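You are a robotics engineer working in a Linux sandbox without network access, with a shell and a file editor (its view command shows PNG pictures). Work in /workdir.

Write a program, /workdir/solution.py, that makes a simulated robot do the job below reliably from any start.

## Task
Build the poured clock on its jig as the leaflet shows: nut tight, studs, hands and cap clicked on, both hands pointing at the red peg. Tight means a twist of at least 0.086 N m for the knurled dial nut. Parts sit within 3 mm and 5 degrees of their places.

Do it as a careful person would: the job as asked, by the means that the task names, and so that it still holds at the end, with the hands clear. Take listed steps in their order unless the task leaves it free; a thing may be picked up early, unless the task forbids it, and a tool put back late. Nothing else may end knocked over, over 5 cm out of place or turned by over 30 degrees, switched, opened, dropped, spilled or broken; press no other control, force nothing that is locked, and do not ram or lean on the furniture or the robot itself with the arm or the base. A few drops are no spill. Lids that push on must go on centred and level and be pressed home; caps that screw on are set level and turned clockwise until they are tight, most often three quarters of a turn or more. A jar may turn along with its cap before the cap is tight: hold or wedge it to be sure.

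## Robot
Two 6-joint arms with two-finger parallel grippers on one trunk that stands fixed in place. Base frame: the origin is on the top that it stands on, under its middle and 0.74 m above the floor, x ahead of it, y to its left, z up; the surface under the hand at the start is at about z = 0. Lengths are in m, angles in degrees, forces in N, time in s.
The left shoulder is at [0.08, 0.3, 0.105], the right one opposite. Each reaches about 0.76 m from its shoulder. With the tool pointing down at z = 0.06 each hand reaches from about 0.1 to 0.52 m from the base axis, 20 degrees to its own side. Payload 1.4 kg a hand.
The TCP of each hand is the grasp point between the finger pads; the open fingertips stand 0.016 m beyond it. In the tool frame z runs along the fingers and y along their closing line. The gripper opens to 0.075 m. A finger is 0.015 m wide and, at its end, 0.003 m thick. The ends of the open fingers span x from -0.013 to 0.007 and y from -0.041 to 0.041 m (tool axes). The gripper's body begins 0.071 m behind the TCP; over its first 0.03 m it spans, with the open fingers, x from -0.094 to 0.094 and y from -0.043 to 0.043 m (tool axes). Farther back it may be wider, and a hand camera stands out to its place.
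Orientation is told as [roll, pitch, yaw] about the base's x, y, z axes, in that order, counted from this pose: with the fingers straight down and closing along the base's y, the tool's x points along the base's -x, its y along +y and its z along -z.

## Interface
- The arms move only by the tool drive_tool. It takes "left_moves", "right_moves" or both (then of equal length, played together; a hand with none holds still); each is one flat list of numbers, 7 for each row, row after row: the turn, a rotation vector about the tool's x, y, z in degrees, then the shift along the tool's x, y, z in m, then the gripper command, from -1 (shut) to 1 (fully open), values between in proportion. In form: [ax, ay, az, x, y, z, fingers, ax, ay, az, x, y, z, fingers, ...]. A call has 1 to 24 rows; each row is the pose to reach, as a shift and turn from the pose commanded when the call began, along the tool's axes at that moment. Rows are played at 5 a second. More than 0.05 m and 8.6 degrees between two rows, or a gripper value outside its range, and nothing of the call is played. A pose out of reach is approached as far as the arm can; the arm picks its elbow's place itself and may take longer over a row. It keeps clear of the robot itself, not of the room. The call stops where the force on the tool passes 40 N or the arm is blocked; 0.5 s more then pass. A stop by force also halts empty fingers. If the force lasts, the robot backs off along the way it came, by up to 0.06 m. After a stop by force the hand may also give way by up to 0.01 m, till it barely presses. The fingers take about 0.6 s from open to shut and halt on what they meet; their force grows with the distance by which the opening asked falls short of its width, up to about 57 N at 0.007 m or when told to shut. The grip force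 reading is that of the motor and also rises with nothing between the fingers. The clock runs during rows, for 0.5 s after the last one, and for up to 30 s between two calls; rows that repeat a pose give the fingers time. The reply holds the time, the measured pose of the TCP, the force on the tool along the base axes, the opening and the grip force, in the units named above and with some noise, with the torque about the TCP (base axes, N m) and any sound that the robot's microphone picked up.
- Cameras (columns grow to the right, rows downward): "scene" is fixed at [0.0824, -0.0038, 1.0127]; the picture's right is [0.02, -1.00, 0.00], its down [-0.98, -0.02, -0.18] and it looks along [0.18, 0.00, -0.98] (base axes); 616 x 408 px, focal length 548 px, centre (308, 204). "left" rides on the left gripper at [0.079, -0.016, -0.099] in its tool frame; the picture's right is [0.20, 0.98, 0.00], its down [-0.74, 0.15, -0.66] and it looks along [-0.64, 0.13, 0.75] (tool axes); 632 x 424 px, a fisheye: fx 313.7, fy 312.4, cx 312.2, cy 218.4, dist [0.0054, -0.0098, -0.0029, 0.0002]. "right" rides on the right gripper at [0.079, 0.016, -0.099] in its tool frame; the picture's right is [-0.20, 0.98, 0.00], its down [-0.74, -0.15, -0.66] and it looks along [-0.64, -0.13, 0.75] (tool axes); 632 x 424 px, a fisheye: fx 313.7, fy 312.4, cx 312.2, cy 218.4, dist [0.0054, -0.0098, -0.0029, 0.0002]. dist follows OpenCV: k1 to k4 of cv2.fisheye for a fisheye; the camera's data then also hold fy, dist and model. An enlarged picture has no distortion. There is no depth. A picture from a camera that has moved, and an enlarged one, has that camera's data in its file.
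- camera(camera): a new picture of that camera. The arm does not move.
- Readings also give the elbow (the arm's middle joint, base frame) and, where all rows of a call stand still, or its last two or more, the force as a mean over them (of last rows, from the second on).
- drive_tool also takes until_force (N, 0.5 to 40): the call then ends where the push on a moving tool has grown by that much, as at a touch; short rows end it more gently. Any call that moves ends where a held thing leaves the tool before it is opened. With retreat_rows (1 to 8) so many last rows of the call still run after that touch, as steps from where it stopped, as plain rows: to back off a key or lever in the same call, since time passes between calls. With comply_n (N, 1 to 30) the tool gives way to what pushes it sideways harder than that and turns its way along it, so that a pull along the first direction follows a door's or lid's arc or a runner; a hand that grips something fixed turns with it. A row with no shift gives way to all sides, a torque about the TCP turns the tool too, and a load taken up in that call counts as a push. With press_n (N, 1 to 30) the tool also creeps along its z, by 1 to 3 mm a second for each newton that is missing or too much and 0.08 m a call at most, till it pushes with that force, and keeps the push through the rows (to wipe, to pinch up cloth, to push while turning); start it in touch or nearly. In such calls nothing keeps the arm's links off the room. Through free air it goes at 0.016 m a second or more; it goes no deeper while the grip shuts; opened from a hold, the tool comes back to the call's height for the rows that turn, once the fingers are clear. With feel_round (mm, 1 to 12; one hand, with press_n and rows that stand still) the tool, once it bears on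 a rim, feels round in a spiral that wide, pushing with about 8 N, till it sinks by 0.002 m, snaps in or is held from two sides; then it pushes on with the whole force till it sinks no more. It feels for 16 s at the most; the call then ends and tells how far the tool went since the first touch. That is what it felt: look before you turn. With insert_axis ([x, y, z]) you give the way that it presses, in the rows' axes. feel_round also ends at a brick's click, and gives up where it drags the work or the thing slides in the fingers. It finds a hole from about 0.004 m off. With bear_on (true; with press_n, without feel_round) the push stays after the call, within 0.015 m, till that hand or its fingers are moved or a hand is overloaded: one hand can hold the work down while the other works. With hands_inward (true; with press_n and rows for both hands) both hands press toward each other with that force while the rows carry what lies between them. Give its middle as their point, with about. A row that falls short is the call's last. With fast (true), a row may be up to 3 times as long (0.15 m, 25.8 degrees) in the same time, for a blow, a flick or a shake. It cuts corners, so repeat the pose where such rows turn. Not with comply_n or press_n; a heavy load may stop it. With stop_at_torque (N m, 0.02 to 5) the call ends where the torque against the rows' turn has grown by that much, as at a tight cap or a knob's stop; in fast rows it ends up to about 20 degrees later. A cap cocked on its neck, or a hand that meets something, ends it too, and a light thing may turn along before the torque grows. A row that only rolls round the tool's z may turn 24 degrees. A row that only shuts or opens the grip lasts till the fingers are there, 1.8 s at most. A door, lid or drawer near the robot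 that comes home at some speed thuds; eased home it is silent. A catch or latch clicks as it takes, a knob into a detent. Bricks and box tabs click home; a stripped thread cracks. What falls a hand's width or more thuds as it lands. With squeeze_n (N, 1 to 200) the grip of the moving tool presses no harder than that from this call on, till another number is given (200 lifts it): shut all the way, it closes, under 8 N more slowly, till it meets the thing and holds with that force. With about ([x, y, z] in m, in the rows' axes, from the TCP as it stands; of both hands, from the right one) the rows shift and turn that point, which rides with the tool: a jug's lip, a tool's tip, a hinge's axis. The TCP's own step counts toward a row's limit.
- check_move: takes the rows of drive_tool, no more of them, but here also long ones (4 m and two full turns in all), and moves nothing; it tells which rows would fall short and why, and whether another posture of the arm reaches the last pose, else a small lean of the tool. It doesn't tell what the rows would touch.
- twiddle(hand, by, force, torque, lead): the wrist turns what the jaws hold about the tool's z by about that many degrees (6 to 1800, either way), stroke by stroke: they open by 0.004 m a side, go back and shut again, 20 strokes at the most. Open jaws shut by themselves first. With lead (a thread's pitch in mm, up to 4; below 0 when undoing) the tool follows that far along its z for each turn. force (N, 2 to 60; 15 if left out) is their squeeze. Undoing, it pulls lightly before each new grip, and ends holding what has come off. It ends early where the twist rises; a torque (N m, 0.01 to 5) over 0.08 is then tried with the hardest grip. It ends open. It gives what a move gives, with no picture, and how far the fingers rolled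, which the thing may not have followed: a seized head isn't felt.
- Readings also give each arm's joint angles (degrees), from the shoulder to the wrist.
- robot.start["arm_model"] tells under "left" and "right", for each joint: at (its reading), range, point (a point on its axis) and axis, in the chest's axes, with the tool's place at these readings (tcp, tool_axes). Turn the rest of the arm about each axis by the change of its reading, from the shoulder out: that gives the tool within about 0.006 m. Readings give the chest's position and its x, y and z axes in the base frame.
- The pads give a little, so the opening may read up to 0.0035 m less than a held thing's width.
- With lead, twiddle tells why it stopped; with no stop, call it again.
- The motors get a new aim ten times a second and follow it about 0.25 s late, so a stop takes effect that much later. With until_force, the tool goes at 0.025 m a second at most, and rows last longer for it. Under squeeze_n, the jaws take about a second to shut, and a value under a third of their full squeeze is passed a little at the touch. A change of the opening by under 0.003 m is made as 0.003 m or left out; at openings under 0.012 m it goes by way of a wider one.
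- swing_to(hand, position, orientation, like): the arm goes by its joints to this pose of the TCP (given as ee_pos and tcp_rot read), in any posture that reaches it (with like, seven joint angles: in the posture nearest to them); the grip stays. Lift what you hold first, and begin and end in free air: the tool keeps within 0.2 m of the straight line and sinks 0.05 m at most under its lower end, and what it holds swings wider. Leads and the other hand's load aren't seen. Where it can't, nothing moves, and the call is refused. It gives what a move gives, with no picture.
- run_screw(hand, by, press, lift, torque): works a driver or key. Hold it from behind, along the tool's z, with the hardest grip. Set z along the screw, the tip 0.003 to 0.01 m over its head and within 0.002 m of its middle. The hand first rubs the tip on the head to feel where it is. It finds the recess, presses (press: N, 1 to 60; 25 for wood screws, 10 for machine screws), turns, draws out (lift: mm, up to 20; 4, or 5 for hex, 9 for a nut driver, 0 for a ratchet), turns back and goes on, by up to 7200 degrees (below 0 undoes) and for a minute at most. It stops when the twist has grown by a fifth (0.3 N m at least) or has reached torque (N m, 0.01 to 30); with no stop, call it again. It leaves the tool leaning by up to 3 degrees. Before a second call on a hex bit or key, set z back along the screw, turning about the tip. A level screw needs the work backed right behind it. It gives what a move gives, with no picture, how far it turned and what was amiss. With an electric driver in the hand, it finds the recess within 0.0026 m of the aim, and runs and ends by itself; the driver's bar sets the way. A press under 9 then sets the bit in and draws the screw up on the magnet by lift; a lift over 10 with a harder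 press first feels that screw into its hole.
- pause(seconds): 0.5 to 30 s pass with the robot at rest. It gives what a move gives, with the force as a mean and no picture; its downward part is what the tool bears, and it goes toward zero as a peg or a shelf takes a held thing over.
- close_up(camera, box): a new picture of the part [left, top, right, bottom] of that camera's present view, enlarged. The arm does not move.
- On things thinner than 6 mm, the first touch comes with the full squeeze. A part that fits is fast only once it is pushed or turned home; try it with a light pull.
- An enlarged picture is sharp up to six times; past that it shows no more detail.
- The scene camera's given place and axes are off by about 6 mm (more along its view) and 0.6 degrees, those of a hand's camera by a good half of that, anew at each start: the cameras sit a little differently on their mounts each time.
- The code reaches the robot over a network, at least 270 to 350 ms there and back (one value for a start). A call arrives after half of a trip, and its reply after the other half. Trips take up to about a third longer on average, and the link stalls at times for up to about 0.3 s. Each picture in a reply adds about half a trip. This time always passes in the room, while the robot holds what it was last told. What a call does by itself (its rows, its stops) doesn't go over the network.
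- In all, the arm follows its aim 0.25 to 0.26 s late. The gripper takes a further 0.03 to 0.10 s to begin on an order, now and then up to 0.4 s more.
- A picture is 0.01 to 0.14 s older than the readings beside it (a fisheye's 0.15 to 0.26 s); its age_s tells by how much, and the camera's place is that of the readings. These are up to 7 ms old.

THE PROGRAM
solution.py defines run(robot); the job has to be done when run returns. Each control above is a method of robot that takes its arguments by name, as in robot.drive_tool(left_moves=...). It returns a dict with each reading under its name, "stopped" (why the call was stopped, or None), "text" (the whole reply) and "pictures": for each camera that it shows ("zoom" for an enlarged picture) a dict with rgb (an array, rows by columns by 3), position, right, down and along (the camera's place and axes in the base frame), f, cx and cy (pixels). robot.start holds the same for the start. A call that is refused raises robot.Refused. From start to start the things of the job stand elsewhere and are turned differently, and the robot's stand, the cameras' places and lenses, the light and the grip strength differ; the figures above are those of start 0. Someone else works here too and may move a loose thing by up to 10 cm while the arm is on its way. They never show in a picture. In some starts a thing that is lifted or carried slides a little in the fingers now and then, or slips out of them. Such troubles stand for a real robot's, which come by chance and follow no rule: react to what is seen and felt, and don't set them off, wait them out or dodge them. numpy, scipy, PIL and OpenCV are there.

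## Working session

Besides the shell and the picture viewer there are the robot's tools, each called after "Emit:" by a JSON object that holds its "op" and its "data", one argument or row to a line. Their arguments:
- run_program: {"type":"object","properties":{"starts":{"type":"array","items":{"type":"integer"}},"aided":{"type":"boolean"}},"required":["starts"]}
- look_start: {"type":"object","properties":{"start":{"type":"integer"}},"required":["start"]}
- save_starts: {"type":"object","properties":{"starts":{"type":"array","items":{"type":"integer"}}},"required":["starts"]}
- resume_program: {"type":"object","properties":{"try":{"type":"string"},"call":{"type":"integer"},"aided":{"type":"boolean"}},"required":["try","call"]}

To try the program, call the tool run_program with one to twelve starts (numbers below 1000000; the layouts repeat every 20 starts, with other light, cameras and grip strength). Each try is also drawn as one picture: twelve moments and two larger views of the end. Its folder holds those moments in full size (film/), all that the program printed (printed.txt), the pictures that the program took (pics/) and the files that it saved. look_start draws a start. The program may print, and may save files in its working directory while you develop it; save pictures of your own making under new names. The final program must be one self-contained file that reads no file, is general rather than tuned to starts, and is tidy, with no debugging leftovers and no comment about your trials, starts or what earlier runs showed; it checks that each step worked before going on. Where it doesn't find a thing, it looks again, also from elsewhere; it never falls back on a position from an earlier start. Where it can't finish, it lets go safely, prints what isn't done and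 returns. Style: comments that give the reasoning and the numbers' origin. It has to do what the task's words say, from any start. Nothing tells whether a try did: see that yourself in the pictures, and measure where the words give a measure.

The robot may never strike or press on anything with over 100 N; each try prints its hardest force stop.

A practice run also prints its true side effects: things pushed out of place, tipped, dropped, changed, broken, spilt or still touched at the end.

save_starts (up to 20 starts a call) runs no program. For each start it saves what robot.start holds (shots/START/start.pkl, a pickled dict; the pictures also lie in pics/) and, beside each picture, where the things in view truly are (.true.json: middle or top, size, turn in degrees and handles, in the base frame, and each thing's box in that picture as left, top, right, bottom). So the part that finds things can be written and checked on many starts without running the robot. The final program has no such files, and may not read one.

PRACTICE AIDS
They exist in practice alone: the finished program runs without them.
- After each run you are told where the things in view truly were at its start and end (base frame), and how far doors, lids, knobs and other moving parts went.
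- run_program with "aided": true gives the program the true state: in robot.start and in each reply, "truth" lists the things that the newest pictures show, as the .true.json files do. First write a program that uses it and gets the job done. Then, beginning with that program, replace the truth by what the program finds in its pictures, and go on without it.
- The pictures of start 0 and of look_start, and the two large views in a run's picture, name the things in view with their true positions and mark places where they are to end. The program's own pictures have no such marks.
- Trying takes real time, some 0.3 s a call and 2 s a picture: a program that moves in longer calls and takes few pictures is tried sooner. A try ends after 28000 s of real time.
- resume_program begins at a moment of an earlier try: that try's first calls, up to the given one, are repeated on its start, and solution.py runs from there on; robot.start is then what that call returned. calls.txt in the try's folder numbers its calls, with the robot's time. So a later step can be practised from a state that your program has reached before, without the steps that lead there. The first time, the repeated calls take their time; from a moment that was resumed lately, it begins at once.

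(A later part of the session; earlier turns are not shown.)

```bash
cd /workdir && cat src/e_parts.py src/d_fit.py dev.py
```

```text
# ---------------------------------------------------------------- the parts (mm, measured in close-ups)

def oblong(x0, x1, y0, y1):
    return [(x0, y0), (x1, y0), (x1, y1), (x0, y1)]


def drum(radius, bottom, top, x=0, y=0):
    return x, y, [(radius, bottom), (radius, top)]


# The outline of the two fingers, fully open: the tip's far edge on the inner face, and the outer edge on the camera's side.
FINGER = Shape(spacing=0.4, lines=[
    [(x, side * (37.5 + out), z) for x, out, z in points] for side in (1, -1) for points in (
        [(5.6, 0, 15.7), (-4.4, 0, 16), (-15.7, 0, 4.6)],
        [(6, 1.2, 16), (6, 2.1, 16.1), (6, 2.8, 15.2), (6, 5.3, 1), (6, 6.4, -5)])])

# Every part's frame has its origin on its axis, at its underside (a stud's: under its head).
STUD_HOLES = [(60.2, 0), (0, 60.2), (-60.2, 0), (0, -60.2)]
PEG_RADIUS = 79.3
FACE = Shape([drum(89.9, 0, 5)], rings=[(x, y, radius, 5) for x, y in [(0, 0), (PEG_RADIUS, 0)] + STUD_HOLES
                                      for radius in (4.3, 7.4)])
HOLE = Shape(rings=[(0, 0, 4.3, 0), (0, 0, 7.4, 0)], spacing=0.5)
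# From the bottom up: the threaded bush, the hour pipe, the minute arbor and the cap's pin, each with a chamfer.
SHAFT_PROFILE = [(4, 16), (4, 33.2), (3.3, 34), (2.75, 34), (2.75, 40.6), (2, 41.7), (1.8, 41.7), (1.8, 48.6),
                 (1.25, 49.5), (1, 49.5), (1, 53.7), (0.45, 54.5)]
MOVEMENT = Shape([(0, 0, SHAFT_PROFILE)], cushion=(28, 16, 2.5), spacing=0.8)
SHAFT = Shape([(0, 0, SHAFT_PROFILE)], spacing=0.4)
JIG = Shape([drum(7.8, 18, 38, x, y) for x in (50, -50) for y in (50, -50)] + [(PEG_RADIUS, 0, [(3, 18), (3, 42), (1.5, 46)])],
            [(oblong(-89.8, 89.8, -74.6, 74.6), 0, 18)]
            + [(oblong(-33, 33, *sorted((29 * s, 33 * s))), 18, 26) for s in (1, -1)]
            + [(oblong(*sorted((29 * t, 33 * t)), *sorted((14 * s, 29 * s))), 18, 26) for s in (1, -1) for t in (1, -1)],
            spacing=2)
WASHER = Shape([drum(14, 0, 4)], rings=[(0, 0, 4.55, 4)], spacing=0.7)
NUT = Shape([drum(10.8, 0, 8)], rings=[(0, 0, 4.35, 8)], spacing=0.7)
CAP = Shape([(0, 0, [(6.05, 0), (6.05, 7.9), (4.6, 9.1), (1.5, 10)])], rings=[(0, 0, 1.2, 0)], spacing=0.5)
STUD = Shape([(0, 0, [(3, -4.6), (4, -3.3), (4, 0), (7, 0), (7, 7.7), (5.4, 9), (1.6, 9.9)])], spacing=0.5)
HOUR, MINUTE = (Shape([drum(7.5, 0, 7.6)], [([(6.5, -3), (waist, -half), (tip, 0), (waist, half), (6.5, 3)], 0, 2)],
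                      [(0, 0, bore, 7.6)], spacing=0.7)
                for waist, half, tip, bore in [(32.2, 5.5, 45.8, 2.95), (47.6, 4, 67.6, 2.05)])
# The parts board: its rack for the studs, and the rests and pins of the washer, the two hands and the nut.
RACK_HOLES = [(-80, y) for y in (95, 53, 11, -31)]
BOARD = Shape([drum(10, 9, 16, -20, 0), drum(3, 16, 21, -20, 0), drum(2.8, 9, 15, -75, -85)]
              + [drum(5.8, 9, 16, x, y) for x, y in [(46, 0), (78, 0), (21, -54), (68, -54)]]
              + [drum(1.5, 16, 21, x, y) for x, y in [(46, 0), (21, -54)]],
              [(oblong(-104.8, 104.8, -129.8, 129.8), 0, 9), (oblong(-94, -66, -46, 110), 9, 17.5)],
              [(x, y, 5, 17.5) for x, y in RACK_HOLES], spacing=2.5)


# ---------------------------------------------------------------- fitting outlines to pictures

class Shape:
    """A part's edges in its own frame, given in mm.

    turned: upright bodies of revolution (x, y, [(radius, z), ...] from the bottom up);
    blocks: convex prisms (corners anticlockwise, bottom, top);
    rings: circles (x, y, radius, z) such as the mouths of holes; lines: open polylines;
    cushion: a square box with rounded edges (half width, height, radius), of which only the outline shows clearly.
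    """

    def __init__(self, turned=(), blocks=(), rings=(), lines=(), cushion=None, spacing=1.0):
        self.turned = [(np.array([x, y, 0]) * MM, np.array(profile) * MM) for x, y, profile in turned]
        self.blocks = [(np.array(corners) * MM, low * MM, high * MM) for corners, low, high in blocks]
        self.spacing = spacing * MM
        lines = [np.array(points) * MM for points in lines]
        for corners, low, high in self.blocks:
            lines += [np.array([(*c, z) for c in [*corners, corners[0]]]) for z in (low, high)]
            lines += [np.array([(*c, low), (*c, high)]) for c in corners]
        pieces = [self._along(a, b) for points in lines for a, b in zip(points, points[1:])]
        pieces += [self._ring(*np.array(ring) * MM) for ring in rings]
        # A blunt corner of a profile shows only where it is the outline: where just one of its faces is in sight.
        self.blunt, self.cones = [], []
        for axis, profile in self.turned:
            normals = np.vstack([(0, -1), unit(np.diff(profile, axis=0))[:, ::-1] * [1, -1], (0, 1)])
            self.cones += [(axis, *cone) for cone in zip(profile, profile[1:], normals[1:]) if cone[2][0] > 0.05]
            for corner, below, above in zip(profile, normals, normals[1:]):
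                ring = self._ring(*axis[:2], *corner)
                if below @ above < 0.65:
                    pieces.append(ring)
                else:
                    out = np.cross(ring[:, 3:], UP)
                    self.blunt.append((ring, *(out * normal[0] + UP * normal[1] for normal in (below, above))))
        self.sharp = np.vstack(pieces)
        self.points = np.vstack([self.sharp] + [ring for ring, _, _ in self.blunt])[:, :3]
        self.rounding = 0.0
        if cushion:
            half, height, self.rounding = np.array(cushion) * MM
            box = np.array([[-half, -half, 0], [half, half, height]])
            self.core = box + [[self.rounding], [-self.rounding]]
            ends = np.array(list(itertools.product(*self.core.T)))
            self.spine = np.vstack([self._along(a, b) for a, b in itertools.combinations(ends, 2) if sum(a != b) == 1])
            self.points = np.vstack([self.points, self.spine[:, :3] + self.rounding * np.sign(self.spine[:, :3] - box.mean(0))])
        self.bounds = np.array([self.points.min(0), self.points.max(0)])

    def _along(self, a, b):
        count = max(int(round(length(np.subtract(b, a)) / self.spacing)), 1)
        points = a + np.outer((np.arange(count) + 0.5) / count, np.subtract(b, a))
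        return np.c_[points, np.tile(unit(np.subtract(b, a)), (count, 1))]

    def _ring(self, x, y, radius, z):
        a = np.linspace(0, 2 * np.pi, max(int(2 * np.pi * radius / self.spacing), 8), endpoint=False)
        return np.c_[x + radius * np.cos(a), y + radius * np.sin(a), z + 0 * a, -np.sin(a), np.cos(a), 0 * a]

    def distance(self, points):
        """Roughly how far the points (own frame) lie outside the shape; below 0 inside it."""
        x, y, z = np.moveaxis(points, -1, 0)
        solids = []
        for axis, profile in self.turned:
            radius = np.interp(z, profile[:, 1], profile[:, 0])
            solids.append(np.max([np.hypot(x - axis[0], y - axis[1]) - radius, profile[0, 1] - z, z - profile[-1, 1]], 0))
        for corners, low, high in self.blocks:
            sides = zip(corners, unit(np.roll(corners, -1, 0) - corners))
            solids.append(np.max([along[1] * (x - a[0]) - along[0] * (y - a[1]) for a, along in sides] + [low - z, z - high], 0))
        if self.rounding:
            solids.append(np.linalg.norm(points - np.clip(points, *self.core), axis=-1) - self.rounding)
        return np.min(solids, 0)

    def hides(self, points, eye, skin=0.05 * MM):
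        """Which points the shape hides from the eye (own frame)."""
        if not (self.turned or self.blocks):
            return np.zeros(len(points), bool)
        return (self.distance(sight_lines(points, eye, self.bounds + [[-MM], [MM]])) < -skin).any(1)

    def edges(self, eye):
        """Points and directions of the edges that show from eye (own frame); 4 mm of the eye's place hardly matter."""
        return self._edges(*np.round(eye / (4 * MM)))

    @functools.lru_cache(400)
    def _edges(self, *steps):
        eye, pieces = np.array(steps) * 4 * MM, [self.sharp]
        for ring, below, above in self.blunt:
            sight = eye - ring[:, :3]
            pieces.append(ring[np.sum(sight * below, 1) * np.sum(sight * above, 1) < 0])
        for axis, low, high, normal in self.cones:
            toward = eye - axis
            cosine = (low[0] - normal[1] / normal[0] * (toward[2] - low[1])) / max(length(toward[:2]), 1e-6)
            for sign in (-1, 1) if abs(cosine) < 1 else ():
                out = heading(bearing(toward) + sign * np.degrees(np.arccos(cosine)))
                pieces.append(self._along(axis + low[0] * out + low[1] * UP, axis + high[0] * out + high[1] * UP))
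        if self.rounding:
            out = self.rounding * unit(np.cross(self.spine[:, 3:], eye - self.spine[:, :3]))
            pieces += [self.spine + sign * np.c_[out, 0 * out] for sign in (1, -1)]
        edges = np.vstack(pieces)
        edges = edges[~self.hides(edges[:, :3], eye)]
        return edges[:, :3], edges[:, 3:]


def sight_lines(points, eye, bounds):
    """Points along the way from each point to the eye, spread over the stretch that lies within a box."""
    way = unit(eye - points)
    crossings = (bounds[:, None] - points) / np.where(np.abs(way) < 1e-6, 1e-6, way)
    enter = np.maximum(crossings.min(0).max(1), 0.3 * MM)
    leave = np.maximum(crossings.max(0).min(1), enter)
    steps = enter[:, None] + (leave - enter)[:, None] * np.linspace(0, 1, 36) ** 1.5
    return points[:, None] + way[:, None] * steps[..., None]


# The fingers in the tool frame, measured in close-ups. The edge on the camera's side is straight.
TIP_Z, TIP_NEAR, TIP_FAR = 16 * MM, 6 * MM, -4.4 * MM
# By the height over the tip: the far edge, which ramps away at 45 degrees and then flares, and the thickness.
FINGER_PROFILE = np.array([(0, -4.4, 2.6), (16, -20, 5.6), (36, -40, 12), (54, -58, 20), (64, -78, 25), (70, -96, 25)]) * MM


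def finger_section(up):
    return (np.interp(up, FINGER_PROFILE[:, 0], FINGER_PROFILE[:, column]) for column in (1, 2))


def behind_fingers(points, eye, opening, margin=0.5 * MM):
    """Which points the fingers or the gripper's body hide from the eye (tool frame)."""
    bounds = np.array([[-0.094, -0.06, -0.09], [0.013, 0.06, TIP_Z + margin]])
    x, y, z = np.moveaxis(sight_lines(points, eye, bounds), -1, 0)
    up = TIP_Z - z
    across = np.abs(y) - opening / 2
    far, thickness = finger_section(up)
    finger = (up > -margin) & (x < TIP_NEAR + margin) & (x > far - margin) & (across > -margin) & (across < thickness + margin)
    return (finger | ((z < margin - 0.071) & (x < 0.012 + margin) & (x > -0.094) & (np.abs(y) < 0.043 + margin))).any(1)


class Edges:
    """A picture prepared for outline fitting."""

    def __init__(self, picture):
        self.picture = picture
        self.image = cv2.GaussianBlur(np.sqrt(picture.rgb.astype(np.float32) + 8), (0, 0), 1.2)
        gx, gy = (cv2.Sobel(self.image, cv2.CV_32F, dx, 1 - dx, scale=0.125) for dx in (1, 0))
        xx, yy, xy = (gx * gx).sum(2), (gy * gy).sum(2), (gx * gy).sum(2)
        # The slope that counts as half an edge: well over the grain, which the flattest quarter of the picture shows.
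        self.floor = max(4 * np.sqrt(np.percentile(xx + yy, 25)), 0.04)
        # Edge direction as a doubled angle, so that clutter averages out to nothing.
        self.field = np.dstack([xx - yy, 2 * xy]) / (xx + yy + self.floor ** 2)[..., None]
        self.blurred = {}

    def outline(self, shape, pose, hidden_by=()):
        """The shape's visible edge points in the base frame, their pixels and the edges' normals there."""
        picture = self.picture
        points, directions = shape.edges(pose.inv() @ picture.pose.p)
        points, directions = pose @ points, directions @ pose.R.T
        pixels = picture.project(points)
        along = picture.project(points + 0.1 * MM * directions) - pixels
        keep = picture.inside(pixels, 4)
        if shape is not FINGER:
            keep &= ~behind_fingers(picture.tool.inv() @ points, picture.tool.inv() @ picture.pose.p, picture.opening)
        nearer = points + MM * unit(picture.pose.p - points)  # so that a surface does not hide what rests on it
        for other in hidden_by:
            keep &= ~other.shape.hides(other.pose.inv() @ nearer, other.pose.inv() @ picture.pose.p, -0.3 * MM)
        return points[keep], pixels[keep], unit(along[keep])[:, ::-1] * [1, -1]

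    def scores(self, pixels, normals, shifts, blur):
        """How well the outline lies along edges (0 for chance, near 1 for all of it) at each pixel shift."""
        if blur not in self.blurred:
            self.blurred[blur] = cv2.GaussianBlur(self.field, (0, 0), blur)
        doubled = np.c_[normals[:, 0] ** 2 - normals[:, 1] ** 2, 2 * normals[:, 0] * normals[:, 1]]
        found = sample(self.blurred[blur], shifts[:, None] + pixels)
        return np.einsum("snc,nc->s", found, doubled) / max(len(pixels), 1)

    def offsets(self, pixels, normals, reach):
        """Pixels along each normal to the best edge near by, and how distinct that edge is (0 to 1)."""
        steps = np.arange(-reach - 1.5, reach + 2, 0.5)
        profile = sample(self.image, pixels[:, None] + normals[:, None] * steps[:, None])
        slope = np.linalg.norm(profile[:, 2:] - profile[:, :-2], axis=2)
        peaks = np.zeros_like(slope[:, 1:-1])
        middle = slope[:, 1:-1]
        is_peak = (middle >= slope[:, :-2]) & (middle >= slope[:, 2:])
        peaks[is_peak] = np.sqrt(middle[is_peak])
        best = np.argmax(peaks * np.exp(-0.7 * (steps[2:-2] / reach) ** 2), 1)
        rows = np.arange(len(best))
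        before, top, after = (slope[rows, best + i] for i in range(3))
        refined = 0.25 * (before - after) / np.minimum(before - 2 * top + after, -1e-6)
        return steps[2:-2][best] + np.clip(refined, -0.25, 0.25), is_peak[rows, best] * top ** 2 / (top ** 2 + self.floor ** 2)


def nudged(pose, change):
    """A pose turned about its own origin (degrees) and shifted (mm), both along the base axes."""
    return Pose(pose.p + change[3:] * MM, turn(change[:3]) @ pose.R)


CHANCE = 0.2  # the score that an outline can get where there is no such thing


def search(edges, shape, poses, reach, hidden_by=()):
    """Try each pose shifted level by up to reach; returns the best place of each, likeliest first."""
    picture, found = edges.picture, []
    for pose in poses:
        _, pixels, normals = edges.outline(shape, pose, hidden_by)
        if len(pixels) < 12:
            continue
        thinned = slice(None, None, max(len(pixels) // 120, 1))
        middle = picture.project(pose.p)
        radius = reach * picture.focal[0] / length(pose.p - picture.pose.p)
        step = max(int(round(radius / 22)), 2)
        grid = np.arange(-(radius // step), radius // step + 1) * step
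        shifts = np.stack(np.meshgrid(grid, grid), -1).reshape(-1, 2)
        shifts = shifts[np.linalg.norm(shifts, axis=1) <= radius]
        scores = edges.scores(pixels[thinned], normals[thinned], shifts, step * 0.8)
        place = picture.on_level(middle + shifts[scores.argmax()], pose.p[2])
        found.append(((scores.max() - CHANCE / 2) * len(pixels), Pose(place, pose.R)))
    return [pose for _, pose in sorted(found, key=lambda entry: -entry[0])]


FAR_REACHES = (40, 30, 20, 14, 9, 6, 4, 3, 2.5)  # pixels within which an edge is sought, round after round


def refine(views, shape, pose, spread, hidden_by=(), reaches=FAR_REACHES[4:], frame=np.eye(3)):
    """Least squares of a shape's pose on the edges of one or more pictures; returns (score, pose).

    spread: how far the pose may be off, in degrees about and mm along the axes of frame.
    """
    basis = np.vstack([np.c_[frame, 0 * frame], np.c_[0 * frame, frame]]) * np.array(spread, float)
    first, state = pose, np.zeros(6)
    for reach in reaches:
        rows = []
        for edges in views:
            points, pixels, normals = edges.outline(shape, pose, hidden_by)
            if len(points) < 6:
                continue
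            offsets, weights = edges.offsets(pixels, normals, reach)
            motions = [np.radians(np.cross(b[:3], points - pose.p)) + b[3:] * MM for b in basis.T]
            slope = [100 * np.sum((edges.picture.project(points + 0.01 * m) - pixels) * normals, 1) for m in motions]
            rows.append(np.c_[np.transpose(slope), offsets, weights])
        if not rows:
            return 0.0, pose
        rows, step = np.vstack(rows), np.zeros(6)
        slope, offsets, weights = rows[:, :6], rows[:, 6], rows[:, 7]
        for _ in range(6):
            # Neighbouring points err together, so each counts as if good to 2 pixels only.
            trust = weights / (1 + ((offsets - slope @ step) / (0.3 * reach)) ** 2) ** 2 / 2.0 ** 2
            step = np.linalg.solve(slope.T * trust @ slope + np.eye(6), slope.T * trust @ offsets - state)
        state += step
        pose = nudged(first, basis @ state)
    outlines = [(edges, *edges.outline(shape, pose, hidden_by)[1:]) for edges in views]
    total = sum(len(pixels) * edges.scores(pixels, normals, np.zeros((1, 2)), 0.7)[0]
                for edges, pixels, normals in outlines if len(pixels))
    return float(total / max(sum(len(pixels) for _, pixels, _ in outlines), 12)), pose


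def explained(edges, shape, score, pose, hidden_by):
    """How much edge a fit explains. The score alone would take a stud with its stem up for an upright one."""
    return (score - CHANCE) * len(edges.outline(shape, pose, hidden_by)[1])


def fit(edges, shape, poses, reach, spread, hidden_by=()):
    """The best (score, pose) of a shape in one picture, starting from rough poses that are good to reach."""
    fits = [refine([edges], shape, pose, spread, hidden_by) for pose in search(edges, shape, poses, reach, hidden_by)[:5]]
    return max(fits, key=lambda entry: explained(edges, shape, *entry, hidden_by), default=(0.0, poses[0]))
# development hooks, appended after the sources
import pickle as _pk, time as _time, os as _os, re as _re
np.set_printoptions(precision=1,suppress=True,linewidth=200)
_dbg=open('dbg.txt','a'); _N=[0]; _CELL=[None]; _P=[0]
def _fmt(w):
    return f'{w:.2f}' if isinstance(w,float) else str(w)
def note(*w): _dbg.write(f'[{_N[0]}] '+' '.join(map(_fmt,w))+'\n'); _dbg.flush()
_call=Cell.call
_log=open('calls.log','a')
def _logged(self,name,**k):
    _CELL[0]=self; t=_time.time(); r=_call(self,name,**k); _N[0]+=1
    if 'truth' in r and r['truth']: self.truth=r['truth']
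    o={a:b for a,b in k.items() if not a.endswith('_moves')}
    hs=[h for h in HANDS if h+'_moves' in k or k.get('hand')==h]
    s=f"{_N[0]} {name} {o} "
    for h in hs:
        a=self.arms[h]; m=k.get(h+'_moves')
        s+=f"{h[0]} rows={len(m)//7 if m else 0} last={np.array(m[-7:])*[1,1,1,1e3,1e3,1e3,1] if m else ''} -> p={a.pose.p*1000} z={a.pose.R[:,2]*57.3} F={a.reading('wrist_force')} T={a.reading('ft_torque')} w={a.width*1000:.1f} gf={a.reading('finger_force')} "
    extra=[l for l in r['text'].split('\n') if not _re.match(r'(left|right|chest|clock)[_ :]|taken|[\d.]+ times',l)]
    _log.write(s+f"t={r.get('clock')} wall={_time.time()-t:.1f} stopped={r['stopped']} {extra if extra else ''}\n"); _log.flush()
    return r
Cell.call=_logged
_placed0=Arm._placed
def _placed1(self,data):
    p=_placed0(self,data); p.n=_N[0]; p.width=self.width
    _os.makedirs('pk',exist_ok=True); _pk.dump(dict(data=data,pose=(p.pose.p,p.pose.R),tool=(p.tool.p,p.tool.R),hand=p.hand,q=p.q,width=p.width,truth=getattr(self.cell,'truth',None)),open(f'pk/{_N[0]:04d}.pkl','wb'))
    return p
Arm._placed=_placed1
def _ov(e,shape,P,hidden_by):
    p=e.picture
    if hasattr(p,'n'):
        p.ov=getattr(p,'ov',[])+[e.outline(shape,P,hidden_by)[1]]; _pk.dump(p.ov[-4:],open(f'pk/{p.n:04d}.ov','wb'))
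_fit0=fit
def fit(e,shape,poses,reach,spread,hidden_by=()):
    sc,P=_fit0(e,shape,poses,reach,spread,hidden_by); _ov(e,shape,P,hidden_by); return sc,P
_ch0=Bench.check_hold
def _ch(self,arm,edges=None,hidden_by=()):
    arm.load.pose=arm.pose@arm.load.held; edges=edges or self.look(arm,[arm.load],4*MM); _ch0(self,arm,edges,hidden_by); _ov(edges,arm.load.shape,arm.load.pose,hidden_by)
Bench.check_hold=_ch
import io as _io, types as _ty, traceback as _tb
class _Pk(_pk.Pickler):
    def persistent_id(self,o):
        if isinstance(o,(Shape,Kind)):
            for k,v in globals().items():
                if v is o and k.isupper(): return ('g',k)
            if isinstance(o,Kind): return ('k',o.name)
        if isinstance(o,type) and globals().get(o.__name__) is o: return ('g',o.__name__)
        if o is _CELL[0].robot: return ('r',)
def checkpoint(bench,i):
    _Pk(open(f'ck{i}.pkl','wb')).dump((bench,_N[0])); note('CHECKPOINT',i,_N[0])
def from_checkpoint(robot,path):
    class U(_pk.Unpickler):
        def persistent_load(self,p): return globals()[p[1]] if p[0]=='g' else KINDS[p[1]] if p[0]=='k' else robot
    bench,_N[0]=U(open(path,'rb')).load(); bench.cell.readings=robot.start; _CELL[0]=bench.cell; return bench
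def dev_run(robot,ck=None,first=0,last=99):
    try:
        bench=from_checkpoint(robot,f'/workdir/runs/{ck}/ck{first}.pkl') if ck else Bench(Cell(robot))
        for i,(words,step) in list(enumerate(STEPS))[first:last]:
            checkpoint(bench,i); note('=====',words); attempt(bench,step)
        for a in sorted(bench.cell.arms.values(),key=lambda a:abs(a.pose.p[1])): park(a)
        note('ALL DONE')
    except Exception: note('FAILED',_tb.format_exc()[-900:])
def _ps(P):
    lean=np.degrees(np.arctan2(P.R[:,2]@np.cross(P.R[:,1],UP),-P.R[2,2]))
    return f'({P.p[0]*1000:.0f},{P.p[1]*1000:.0f},{P.p[2]*1000:.0f} y{bearing(np.cross(P.R[:,1],UP)):.0f} l{lean:.0f})'
Pose.__str__=_ps
```

```bash
cd /workdir && cat src/a_core.py src/c_arm.py
```

```text
import functools
import itertools
import re

import cv2
import numpy as np
from scipy.optimize import least_squares
from scipy.spatial.transform import Rotation

MM = 0.001
UP = np.array([0.0, 0.0, 1.0])
HANDS = ("right", "left")


class Trouble(Exception):
    """A step that cannot be finished."""


class Lost(Trouble):
    """A thing is not where it should be, or has left the fingers."""


class Stuck(Trouble):
    """A part does not go onto its seat from this grip."""


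def note(*words):
    """Dev log (replaced in development)."""


# ---------------------------------------------------------------- geometry

def unit(v):
    v = np.asarray(v, float)
    return v / np.maximum(np.linalg.norm(v, axis=-1, keepdims=True), 1e-12)


def length(v):
    return float(np.linalg.norm(v))


def turn(vector):
    """Rotation matrix of a rotation vector in degrees."""
    return Rotation.from_rotvec(vector, degrees=True).as_matrix()


def turn_of(matrix):
    return Rotation.from_matrix(matrix).as_rotvec(degrees=True)


def wrap(angle, period=360.0):
    return (angle + period / 2) % period - period / 2


def heading(angle):
    return np.array([np.cos(np.radians(angle)), np.sin(np.radians(angle)), 0.0])


def bearing(v):
    return float(np.degrees(np.arctan2(v[1], v[0])))


def flat(v, z=0.0):
    return np.array([v[0], v[1], z])


def skew(v):
    return np.cross(np.eye(3), np.asarray(v)[..., None, :])


class Pose:
    """A frame: place p and axes R (columns)."""

    def __init__(self, p=(0, 0, 0), R=None):
        self.p = np.array(p, float)
        self.R = np.eye(3) if R is None else np.array(R, float)

    def __matmul__(self, other):
        if isinstance(other, Pose):
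            return Pose(self.p + self.R @ other.p, self.R @ other.R)
        return np.asarray(other, float) @ self.R.T + self.p

    def inv(self):
        return Pose(-self.R.T @ self.p, self.R.T)

    def moved(self, shift):
        return Pose(self.p + shift, self.R)

    def toward(self, other, part):
        return Pose(self.p + part * (other.p - self.p), turn(part * turn_of(other.R @ self.R.T)) @ self.R)


def about(point, vector):
    """The turn by a rotation vector round a point."""
    R = turn(vector)
    return Pose(point - R @ point, R)


FINGERS_DOWN = np.diag([-1.0, 1.0, -1.0])


def tool_axes(yaw, lean=0.0, roll=0.0):
    """Tool axes with the camera looking along yaw; lean swings the fingertips that way, roll to its left."""
    return turn([0, 0, yaw]) @ turn([0, -lean, 0]) @ turn([roll, 0, 0]) @ FINGERS_DOWN


# ---------------------------------------------------------------- pictures

class Picture:
    """A picture with its lens and the pose of its camera (columns: right, down, along)."""

    def __init__(self, data):
        self.rgb = data["rgb"]
        axes = np.column_stack([data["right"], data["down"], data["along"]])
        self.given = Pose(data["position"], Rotation.from_matrix(axes).as_matrix())
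        self.pose = self.given
        self.focal = np.array([data["f"], data.get("fy", data["f"])])
        self.centre = np.array([data["cx"], data["cy"]])
        self.dist = np.array(data["dist"]) if data.get("model") == "fisheye" else None
        self.size = np.array(self.rgb.shape[1::-1])

    def _stretch(self, angle):
        return 1 + sum(k * angle ** (2 * i + 2) for i, k in enumerate(self.dist))

    def pixels_of(self, v):
        """Pixels of directions in the camera's axes."""
        if self.dist is None:
            return self.centre + self.focal * v[..., :2] / np.maximum(v[..., 2:], 1e-4)
        off_axis = np.linalg.norm(v[..., :2], axis=-1, keepdims=True)
        angle = np.minimum(np.arctan2(off_axis, v[..., 2:]), 1.5)
        return self.centre + self.focal * angle * self._stretch(angle) * unit(v[..., :2])

    def project(self, points):
        return self.pixels_of(self.pose.inv() @ points)

    def rays(self, pixels):
        """Unit directions, in the camera's axes, of pixels."""
        v = (np.asarray(pixels, float) - self.centre) / self.focal
        if self.dist is None:
            return unit(np.concatenate([v, np.ones_like(v[..., :1])], -1))
        angle = bent = np.linalg.norm(v, axis=-1, keepdims=True)
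        for _ in range(6):
            angle = bent / self._stretch(angle)
        return np.concatenate([np.sin(angle) * unit(v), np.cos(angle)], -1)

    def on_level(self, pixels, z):
        """Where the pixels' rays meet the level z."""
        d = self.rays(pixels) @ self.pose.R.T
        return self.pose.p + d * (z - self.pose.p[2]) / np.minimum(d[..., 2:], -1e-3)

    def inside(self, pixels, margin=0):
        return np.all((pixels >= margin) & (pixels <= self.size - 1 - margin), axis=-1)


def sample(image, pixels):
    """Bilinear values of an image at an (n, m, 2) array of pixels."""
    return cv2.remap(image, np.asarray(pixels, np.float32), None, cv2.INTER_LINEAR, borderMode=cv2.BORDER_REPLICATE)


# ---------------------------------------------------------------- arm model

JOINTS = [0, 1, 3, 4, 5, 6]  # the third of the seven readings is no joint on these arms

# Layout of an arm's error vector, and how large each kind is expected to be.
OFFSET, SAG, BASE_TURN, BASE_SHIFT, MOUNT_TURN, MOUNT_SHIFT = (
    slice(0, 6), slice(6, 12), slice(12, 15), slice(15, 18), slice(18, 21), slice(21, 24))
ERROR_SPREAD = np.r_[[2.5] * 6, 0.001, 0.05, 0.1, 0.2, 0.2, 0.2, 1.0, 1.0, 0.01, [15 * MM] * 3, [0.3] * 3, [5 * MM] * 3]
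ERROR_MEAN = np.r_[[0.0] * 6, 0.0, 0.04, 0.08, 0.4, 0.5, 0.4, [0.0] * 12]


class ArmModel:
    """Kinematics of one arm, and the errors between its motors' readings and its true pose."""

    def __init__(self, spec, chest):
        self.axis = unit(np.array(spec["axis"])[JOINTS]) @ chest.R.T
        self.point = chest @ np.array(spec["point"])[JOINTS]
        self.home = np.array(spec["at"])[JOINTS]
        self.low, self.high = np.array(spec["range"])[JOINTS].T
        self.tool = chest @ Pose(spec["tcp"], Rotation.from_matrix(np.transpose(spec["tool_axes"])).as_matrix())
        self.errors = ERROR_MEAN.copy()

    def chain(self, q):
        """Axes, axis points and tool pose at the readings q."""
        turns = turn(self.axis * (q - self.home)[:, None])
        moved, axes, points = Pose(), [], []
        for axis, point, R in zip(self.axis, self.point, turns):
            axes.append(moved.R @ axis)
            points.append(moved @ point)
            moved = moved @ Pose(point - R @ point, R)
        return np.array(axes), np.array(points), moved @ self.tool

    def correction(self, q, errors=None):
        """The small motion that takes the tool from where it is read to where it is."""
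        errors = self.errors if errors is None else errors
        axes, points, tool = self.chain(q)
        # Rough link masses (kg); only the shape of the load matters, as the sag per N m is fitted.
        masses = [(1, 1.3, points[1:3].mean(0)), (2, 0.9, points[2:4].mean(0)), (3, 0.4, points[3:5].mean(0)),
                  (5, 1.0, tool @ [-0.043, 0, -0.11])]
        load = np.zeros(6)
        for last, mass, middle in masses:
            load[:last + 1] += np.sum(np.cross(middle - points, -9.8 * mass * UP) * axes, 1)[:last + 1]
        total = about(points[0], errors[BASE_TURN]).moved(errors[BASE_SHIFT])
        for point, R in zip(points, turn(axes * (errors[OFFSET] + errors[SAG] * load)[:, None])):
            total = total @ Pose(point - R @ point, R)
        return total

    def camera(self, q, given, errors=None):
        """True pose of the hand camera from its given one."""
        errors = self.errors if errors is None else errors
        return self.correction(q, errors) @ given @ Pose(errors[MOUNT_SHIFT], turn(errors[MOUNT_TURN]))

    def solve(self, pose, q):
        """Readings that put the read tool at pose (Newton's method from q, limits ignored), or None."""
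        q = np.array(q, float)
        for _ in range(40):
            axes, points, tool = self.chain(q)
            miss = np.r_[pose.p - tool.p, 0.2 * np.radians(turn_of(pose.R @ tool.R.T))]
            if length(miss) < 0.05 * MM:
                return q
            jacobian = np.c_[np.cross(axes, tool.p - points), 0.2 * axes].T
            step = np.degrees(np.linalg.solve(jacobian.T @ jacobian + 1e-6 * np.eye(6), jacobian.T @ miss))
            q += step / max(1.0, np.abs(step).max() / 20)
        return None

    def slack(self, q):
        """Degrees left to the nearest joint limit."""
        return -np.inf if q is None else float(np.minimum(q - self.low, self.high - q).min())


# ---------------------------------------------------------------- moving and looking

FULL_OPENING = 0.075
CLEAR_LEVEL = 0.086  # the finished clock stands 78 mm high, and nothing near it is taller
TURNING_RADIUS = 0.2  # nearer to the arm's upright axis, a turning hand's camera meets the shoulder
# Outer corners of the open fingers and of the camera (tool frame), as one hand's camera shows the other hand.
GRIPPER = np.array([(x, side * y, z) for side in (1, -1) for x, y, z in [
    (7, 41, 16), (-13, 41, 16), (-96, 62, -54), (92, 30, -96), (104, 30, -111)]]) * MM
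SWING = np.array([1, 1, -1, 1, 1, 1.3])  # how the joints share a shake


class Arm:
    """One arm, worked in true poses: the calibration is applied on the way to and from the robot."""

    def __init__(self, cell, hand):
        self.cell, self.hand = cell, hand
        start = cell.robot.start
        chest = Pose(start["chest position"], np.transpose(start["chest axes"]))
        self.model = ArmModel(cell.spec[hand], chest)
        self.side = 1 if hand == "left" else -1
        self.opening = FULL_OPENING  # as last commanded
        self.fix = Pose()  # from the calibrated tool frame to the frame of the fingers as the camera sees them
        self.bias = np.zeros(3)  # what the TCP's reading lacks
        self.lens = start["pictures"][hand]
        self.mount = self.read_pose.inv() @ Picture(self.lens).given  # its camera in the read tool frame
        self.aim = None  # the read pose last asked for; None where the robot has taken the measured one instead
        self.load = None  # what the fingers hold
        self.mask = self.table = None  # the pixels of its camera that show the room, and the table's tint in them
        self.make_up = 0.0  # the part of the last move's miss that the next one makes up

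    def reading(self, name):
        return np.array(self.cell.readings[f"{self.hand}_{name}"])

    @property
    def q(self):
        return self.reading("joint angles")[JOINTS]

    @property
    def read_pose(self):
        R = Rotation.from_euler("xyz", self.reading("tcp_rot"), degrees=True).as_matrix()
        return Pose(self.reading("ee_pos") + self.bias, R @ FINGERS_DOWN)

    @property
    def pose(self):
        return self.model.correction(self.q) @ self.read_pose @ self.fix

    @property
    def eye(self):
        """The camera's true pose in the frame of the fingers."""
        return self.fix.inv() @ self.mount @ Pose(self.model.errors[MOUNT_SHIFT], turn(self.model.errors[MOUNT_TURN]))

    @property
    def width(self):
        return float(self.reading("grip_width"))

    def aim_for(self, pose, q):
        """The read pose and joint readings at which the tool truly has this pose."""
        for _ in range(2):
            aim = self.model.correction(q).inv() @ pose @ self.fix.inv()
            found = self.model.solve(aim, q)
            if found is None:
                return aim, None
            q = found
        return aim, q

    def joints_for(self, pose):
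        """Joint readings for a pose in the usual elbow-up posture, limits ignored; None if out of reach."""
        azimuth = bearing(pose.p - self.model.point[0])
        roll = wrap(bearing(np.cross(pose.R[:, 1], UP)) - azimuth)
        return self.aim_for(pose, np.array([-self.side * azimuth, 15, 95, 60, 90, self.side * roll]))[1]

    def slack(self, pose):
        """Degrees from the nearest joint limit at this pose."""
        return self.model.slack(self.joints_for(pose))

    @property
    def fingers(self):
        return float(np.clip(2 * self.opening / FULL_OPENING - 1, -1, 1))

    def drive(self, rows, **options):
        reply = self.cell.call("drive_tool", **{self.hand + "_moves": [float(v) for v in rows]}, **options)
        if reply["stopped"]:
            self.aim = None
        if self.load is not None and self.width < self.load.kind.width - 5 * MM:
            name, self.load, self.aim = self.load.kind.name, None, None
            raise Lost(f"the {name} is not in the fingers")
        return reply

    def go(self, *targets, opening=None, stride=0.035, touch=False, shake=0.0, **options):
        """Move in straight lines through the targets; the last call's reply is returned.

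        touch: the move is meant to end against something.
        shake: degrees by which all joints swing to and fro, dying away over the last 14 rows. This works off
        their friction and play, and cuts the scatter at the fingertips from 1 mm to 0.3 mm.
        """
        if opening is not None:
            self.opening = opening
        poses, last = [], self.pose
        for target in targets:
            poses += line(last, target, stride)
            last = target
        swings = np.zeros(len(poses))
        if shake:
            poses += [last] * (15 - min(len(poses), 9) if touch else 14)
            swings = np.r_[np.zeros(len(poses) - 15), shake * np.linspace(1, 0, 15) * (-1) ** np.arange(15)]
        for first in range(0, len(poses), 24):
            base = self.read_pose if self.aim is None else self.aim.toward(self.read_pose, self.make_up)
            q, rows = self.q, []
            for pose, swing in list(zip(poses, swings))[first:first + 24]:
                self.aim, found = self.aim_for(pose, q)
                q = q if found is None else found
                step = base.inv() @ self.aim
                if swing:
                    step = step @ self.model.chain(q)[2].inv() @ self.model.chain(q + swing * SWING)[2]
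                rows += [*turn_of(step.R), *step.p, self.fingers]
            reply = self.drive(rows, **options)
            # Rows count from the commanded pose. A miss after a shake is a real offset and is made up in the next
            # move; otherwise it is mostly friction, and against a thing it is the push.
            self.make_up = 0.0 if touch else 0.6 if shake else 0.3
            if reply["stopped"] or not touch and length(self.aim.p - self.read_pose.p) > 5 * MM:
                self.aim = None
                break
        return reply

    def outward(self, point):
        """From the arm's upright axis to a point, level."""
        return flat(point - self.model.point[0])

    def raised(self, pose):
        """The pose over this one at which hand and load clear all things; it leans out if the joints need that."""
        points = GRIPPER if self.load is None else np.vstack([GRIPPER, self.load.held @ self.load.shape.points])
        away = self.outward(pose.p)
        place, options = pose.p + unit(away) * max(TURNING_RADIUS - length(away), 0), []
        for lean in (0, 4, 8, 13, 20, 28, 36):
            R = turn(np.cross(unit(away), UP) * lean) @ pose.R
            options.append(Pose(flat(place, max(pose.p[2], CLEAR_LEVEL - (points @ R[2]).min())), R))
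            if self.slack(options[-1]) > 0.5:
                return options[-1]
        return max(options, key=self.slack)

    def route(self, target):
        """Poses that lead up, across and down to the target, turning the way round that the wrist allows."""
        first, last = self.raised(self.pose), self.raised(target)
        q = self.joints_for(last)
        expected = 0.0 if q is None else self.side * (q - self.q) @ [-1, 0, 0, 0, 0, 1]
        change = last.R @ first.R.T
        twist = expected + wrap(bearing([change[0, 0] + change[1, 1], change[1, 0] - change[0, 1]]) - expected)
        untwisted = Pose(last.p, turn(-twist * UP) @ last.R)
        across = []
        for part in np.linspace(0, 1, int(abs(twist) / 35 + length(last.p - first.p) / 0.15) + 2)[1:-1]:
            between = first.toward(untwisted, part)
            across.append(self.raised(Pose(between.p, turn(part * twist * UP) @ between.R)))
        # Among the parts the hand goes straight up and down, as the raised poses may lie farther out.
        up, down = (pose.moved(UP * max(0.055 - pose.p[2], 0)) for pose in (self.pose, target))
        return [up, first, *across, last, down, target]

    def can_reach(self, pose):
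        """Ask the robot, which also knows its own body, about a pose and the places 25 mm over and 5 mm inside it."""
        poses = self.route(pose.moved(UP * 0.025)) + [pose, pose.moved(-5 * MM * unit(self.outward(pose.p)))]
        q, rows = self.q, []
        for waypoint in poses:
            aim, found = self.aim_for(waypoint, q)
            q, step = q if found is None else found, self.read_pose.inv() @ aim
            rows += [*turn_of(step.R), *step.p, self.fingers]
        text = self.cell.call("check_move", **{self.hand + "_moves": [float(v) for v in rows]})["text"]
        short = re.search(r"fall short: ([^(]*)", text)
        return short is None or max(map(int, re.findall(r"\d+", short.group(1)))) <= len(poses) - 3

    def travel(self, target, opening=None, shake=0.0):
        """Go to the target over the top of all things; the fingers take their new opening once they are up."""
        for _ in range(3):
            route = self.route(target)
            if opening not in (None, self.opening) and self.pose.p[2] < route[1].p[2] - 0.01:
                self.go(*route[:2])
                route = route[2:]
            if "force" in (self.go(*route, opening=opening, shake=shake)["stopped"] or ""):
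                raise Lost(f"something is in the way of the {self.hand} hand")
            if length(target.p - self.pose.p) < 8 * MM:
                return
        raise Trouble(f"the {self.hand} arm does not get to its place")

    def set_fingers(self, opening, rows=3, **options):
        self.opening = opening
        return self.drive(([0.0] * 6 + [self.fingers]) * rows, **options)

    def _placed(self, data):
        picture = Picture(data)
        picture.hand, picture.q, picture.read = self.hand, self.q, self.read_pose
        picture.pose = self.model.camera(picture.q, picture.given)
        picture.tool, picture.opening = picture.pose @ self.eye.inv(), self.width
        return picture

    def picture(self):
        return self._placed(self.cell.call("camera", camera=self.hand)["pictures"][self.hand])

    def close_up(self, points, margin=0.01):
        """An enlarged picture that shows the points with a margin (m) round them."""
        view, points = Picture(self.lens), np.atleast_2d(points)
        view.pose = self.pose @ self.eye
        pixels = view.project(points)
        pad = margin * view.focal[0] / np.linalg.norm(points - view.pose.p, axis=1).min()
        middle, half = (pixels.min(0) + pixels.max(0)) / 2, max(np.ptp(pixels, axis=0).max() / 2 + pad, 45)
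        half = min(half, view.size[1] / 2 - 1)
        middle = np.clip(middle, half, view.size - 1 - half)
        box = [int(v) for v in np.r_[middle - half, middle + half]]
        return self._placed(self.cell.call("close_up", camera=self.hand, box=box)["pictures"]["zoom"])


def line(start, end, stride):
    """Poses from start (left out) to end, in steps that drive_tool accepts."""
    steps = int(np.ceil(max(length(end.p - start.p) / stride, length(turn_of(end.R @ start.R.T)) / 7.0, 1)))
    return [start.toward(end, (i + 1) / steps) for i in range(steps)]


class Cell:
    """The robot with its latest readings."""

    def __init__(self, robot):
        self.robot, self.readings, self.spec = robot, robot.start, robot.start["arm_model"]
        self.snapped = False  # whether a part was heard to snap home
        self.arms = {hand: Arm(self, hand) for hand in HANDS}

    def call(self, name, **arguments):
        reply = getattr(self.robot, name)(**arguments)
        if "left_ee_pos" in reply:
            self.readings = reply
        self.snapped |= bool(re.search(r"heard:.*(snap|click)", reply["text"]))
        return reply
```

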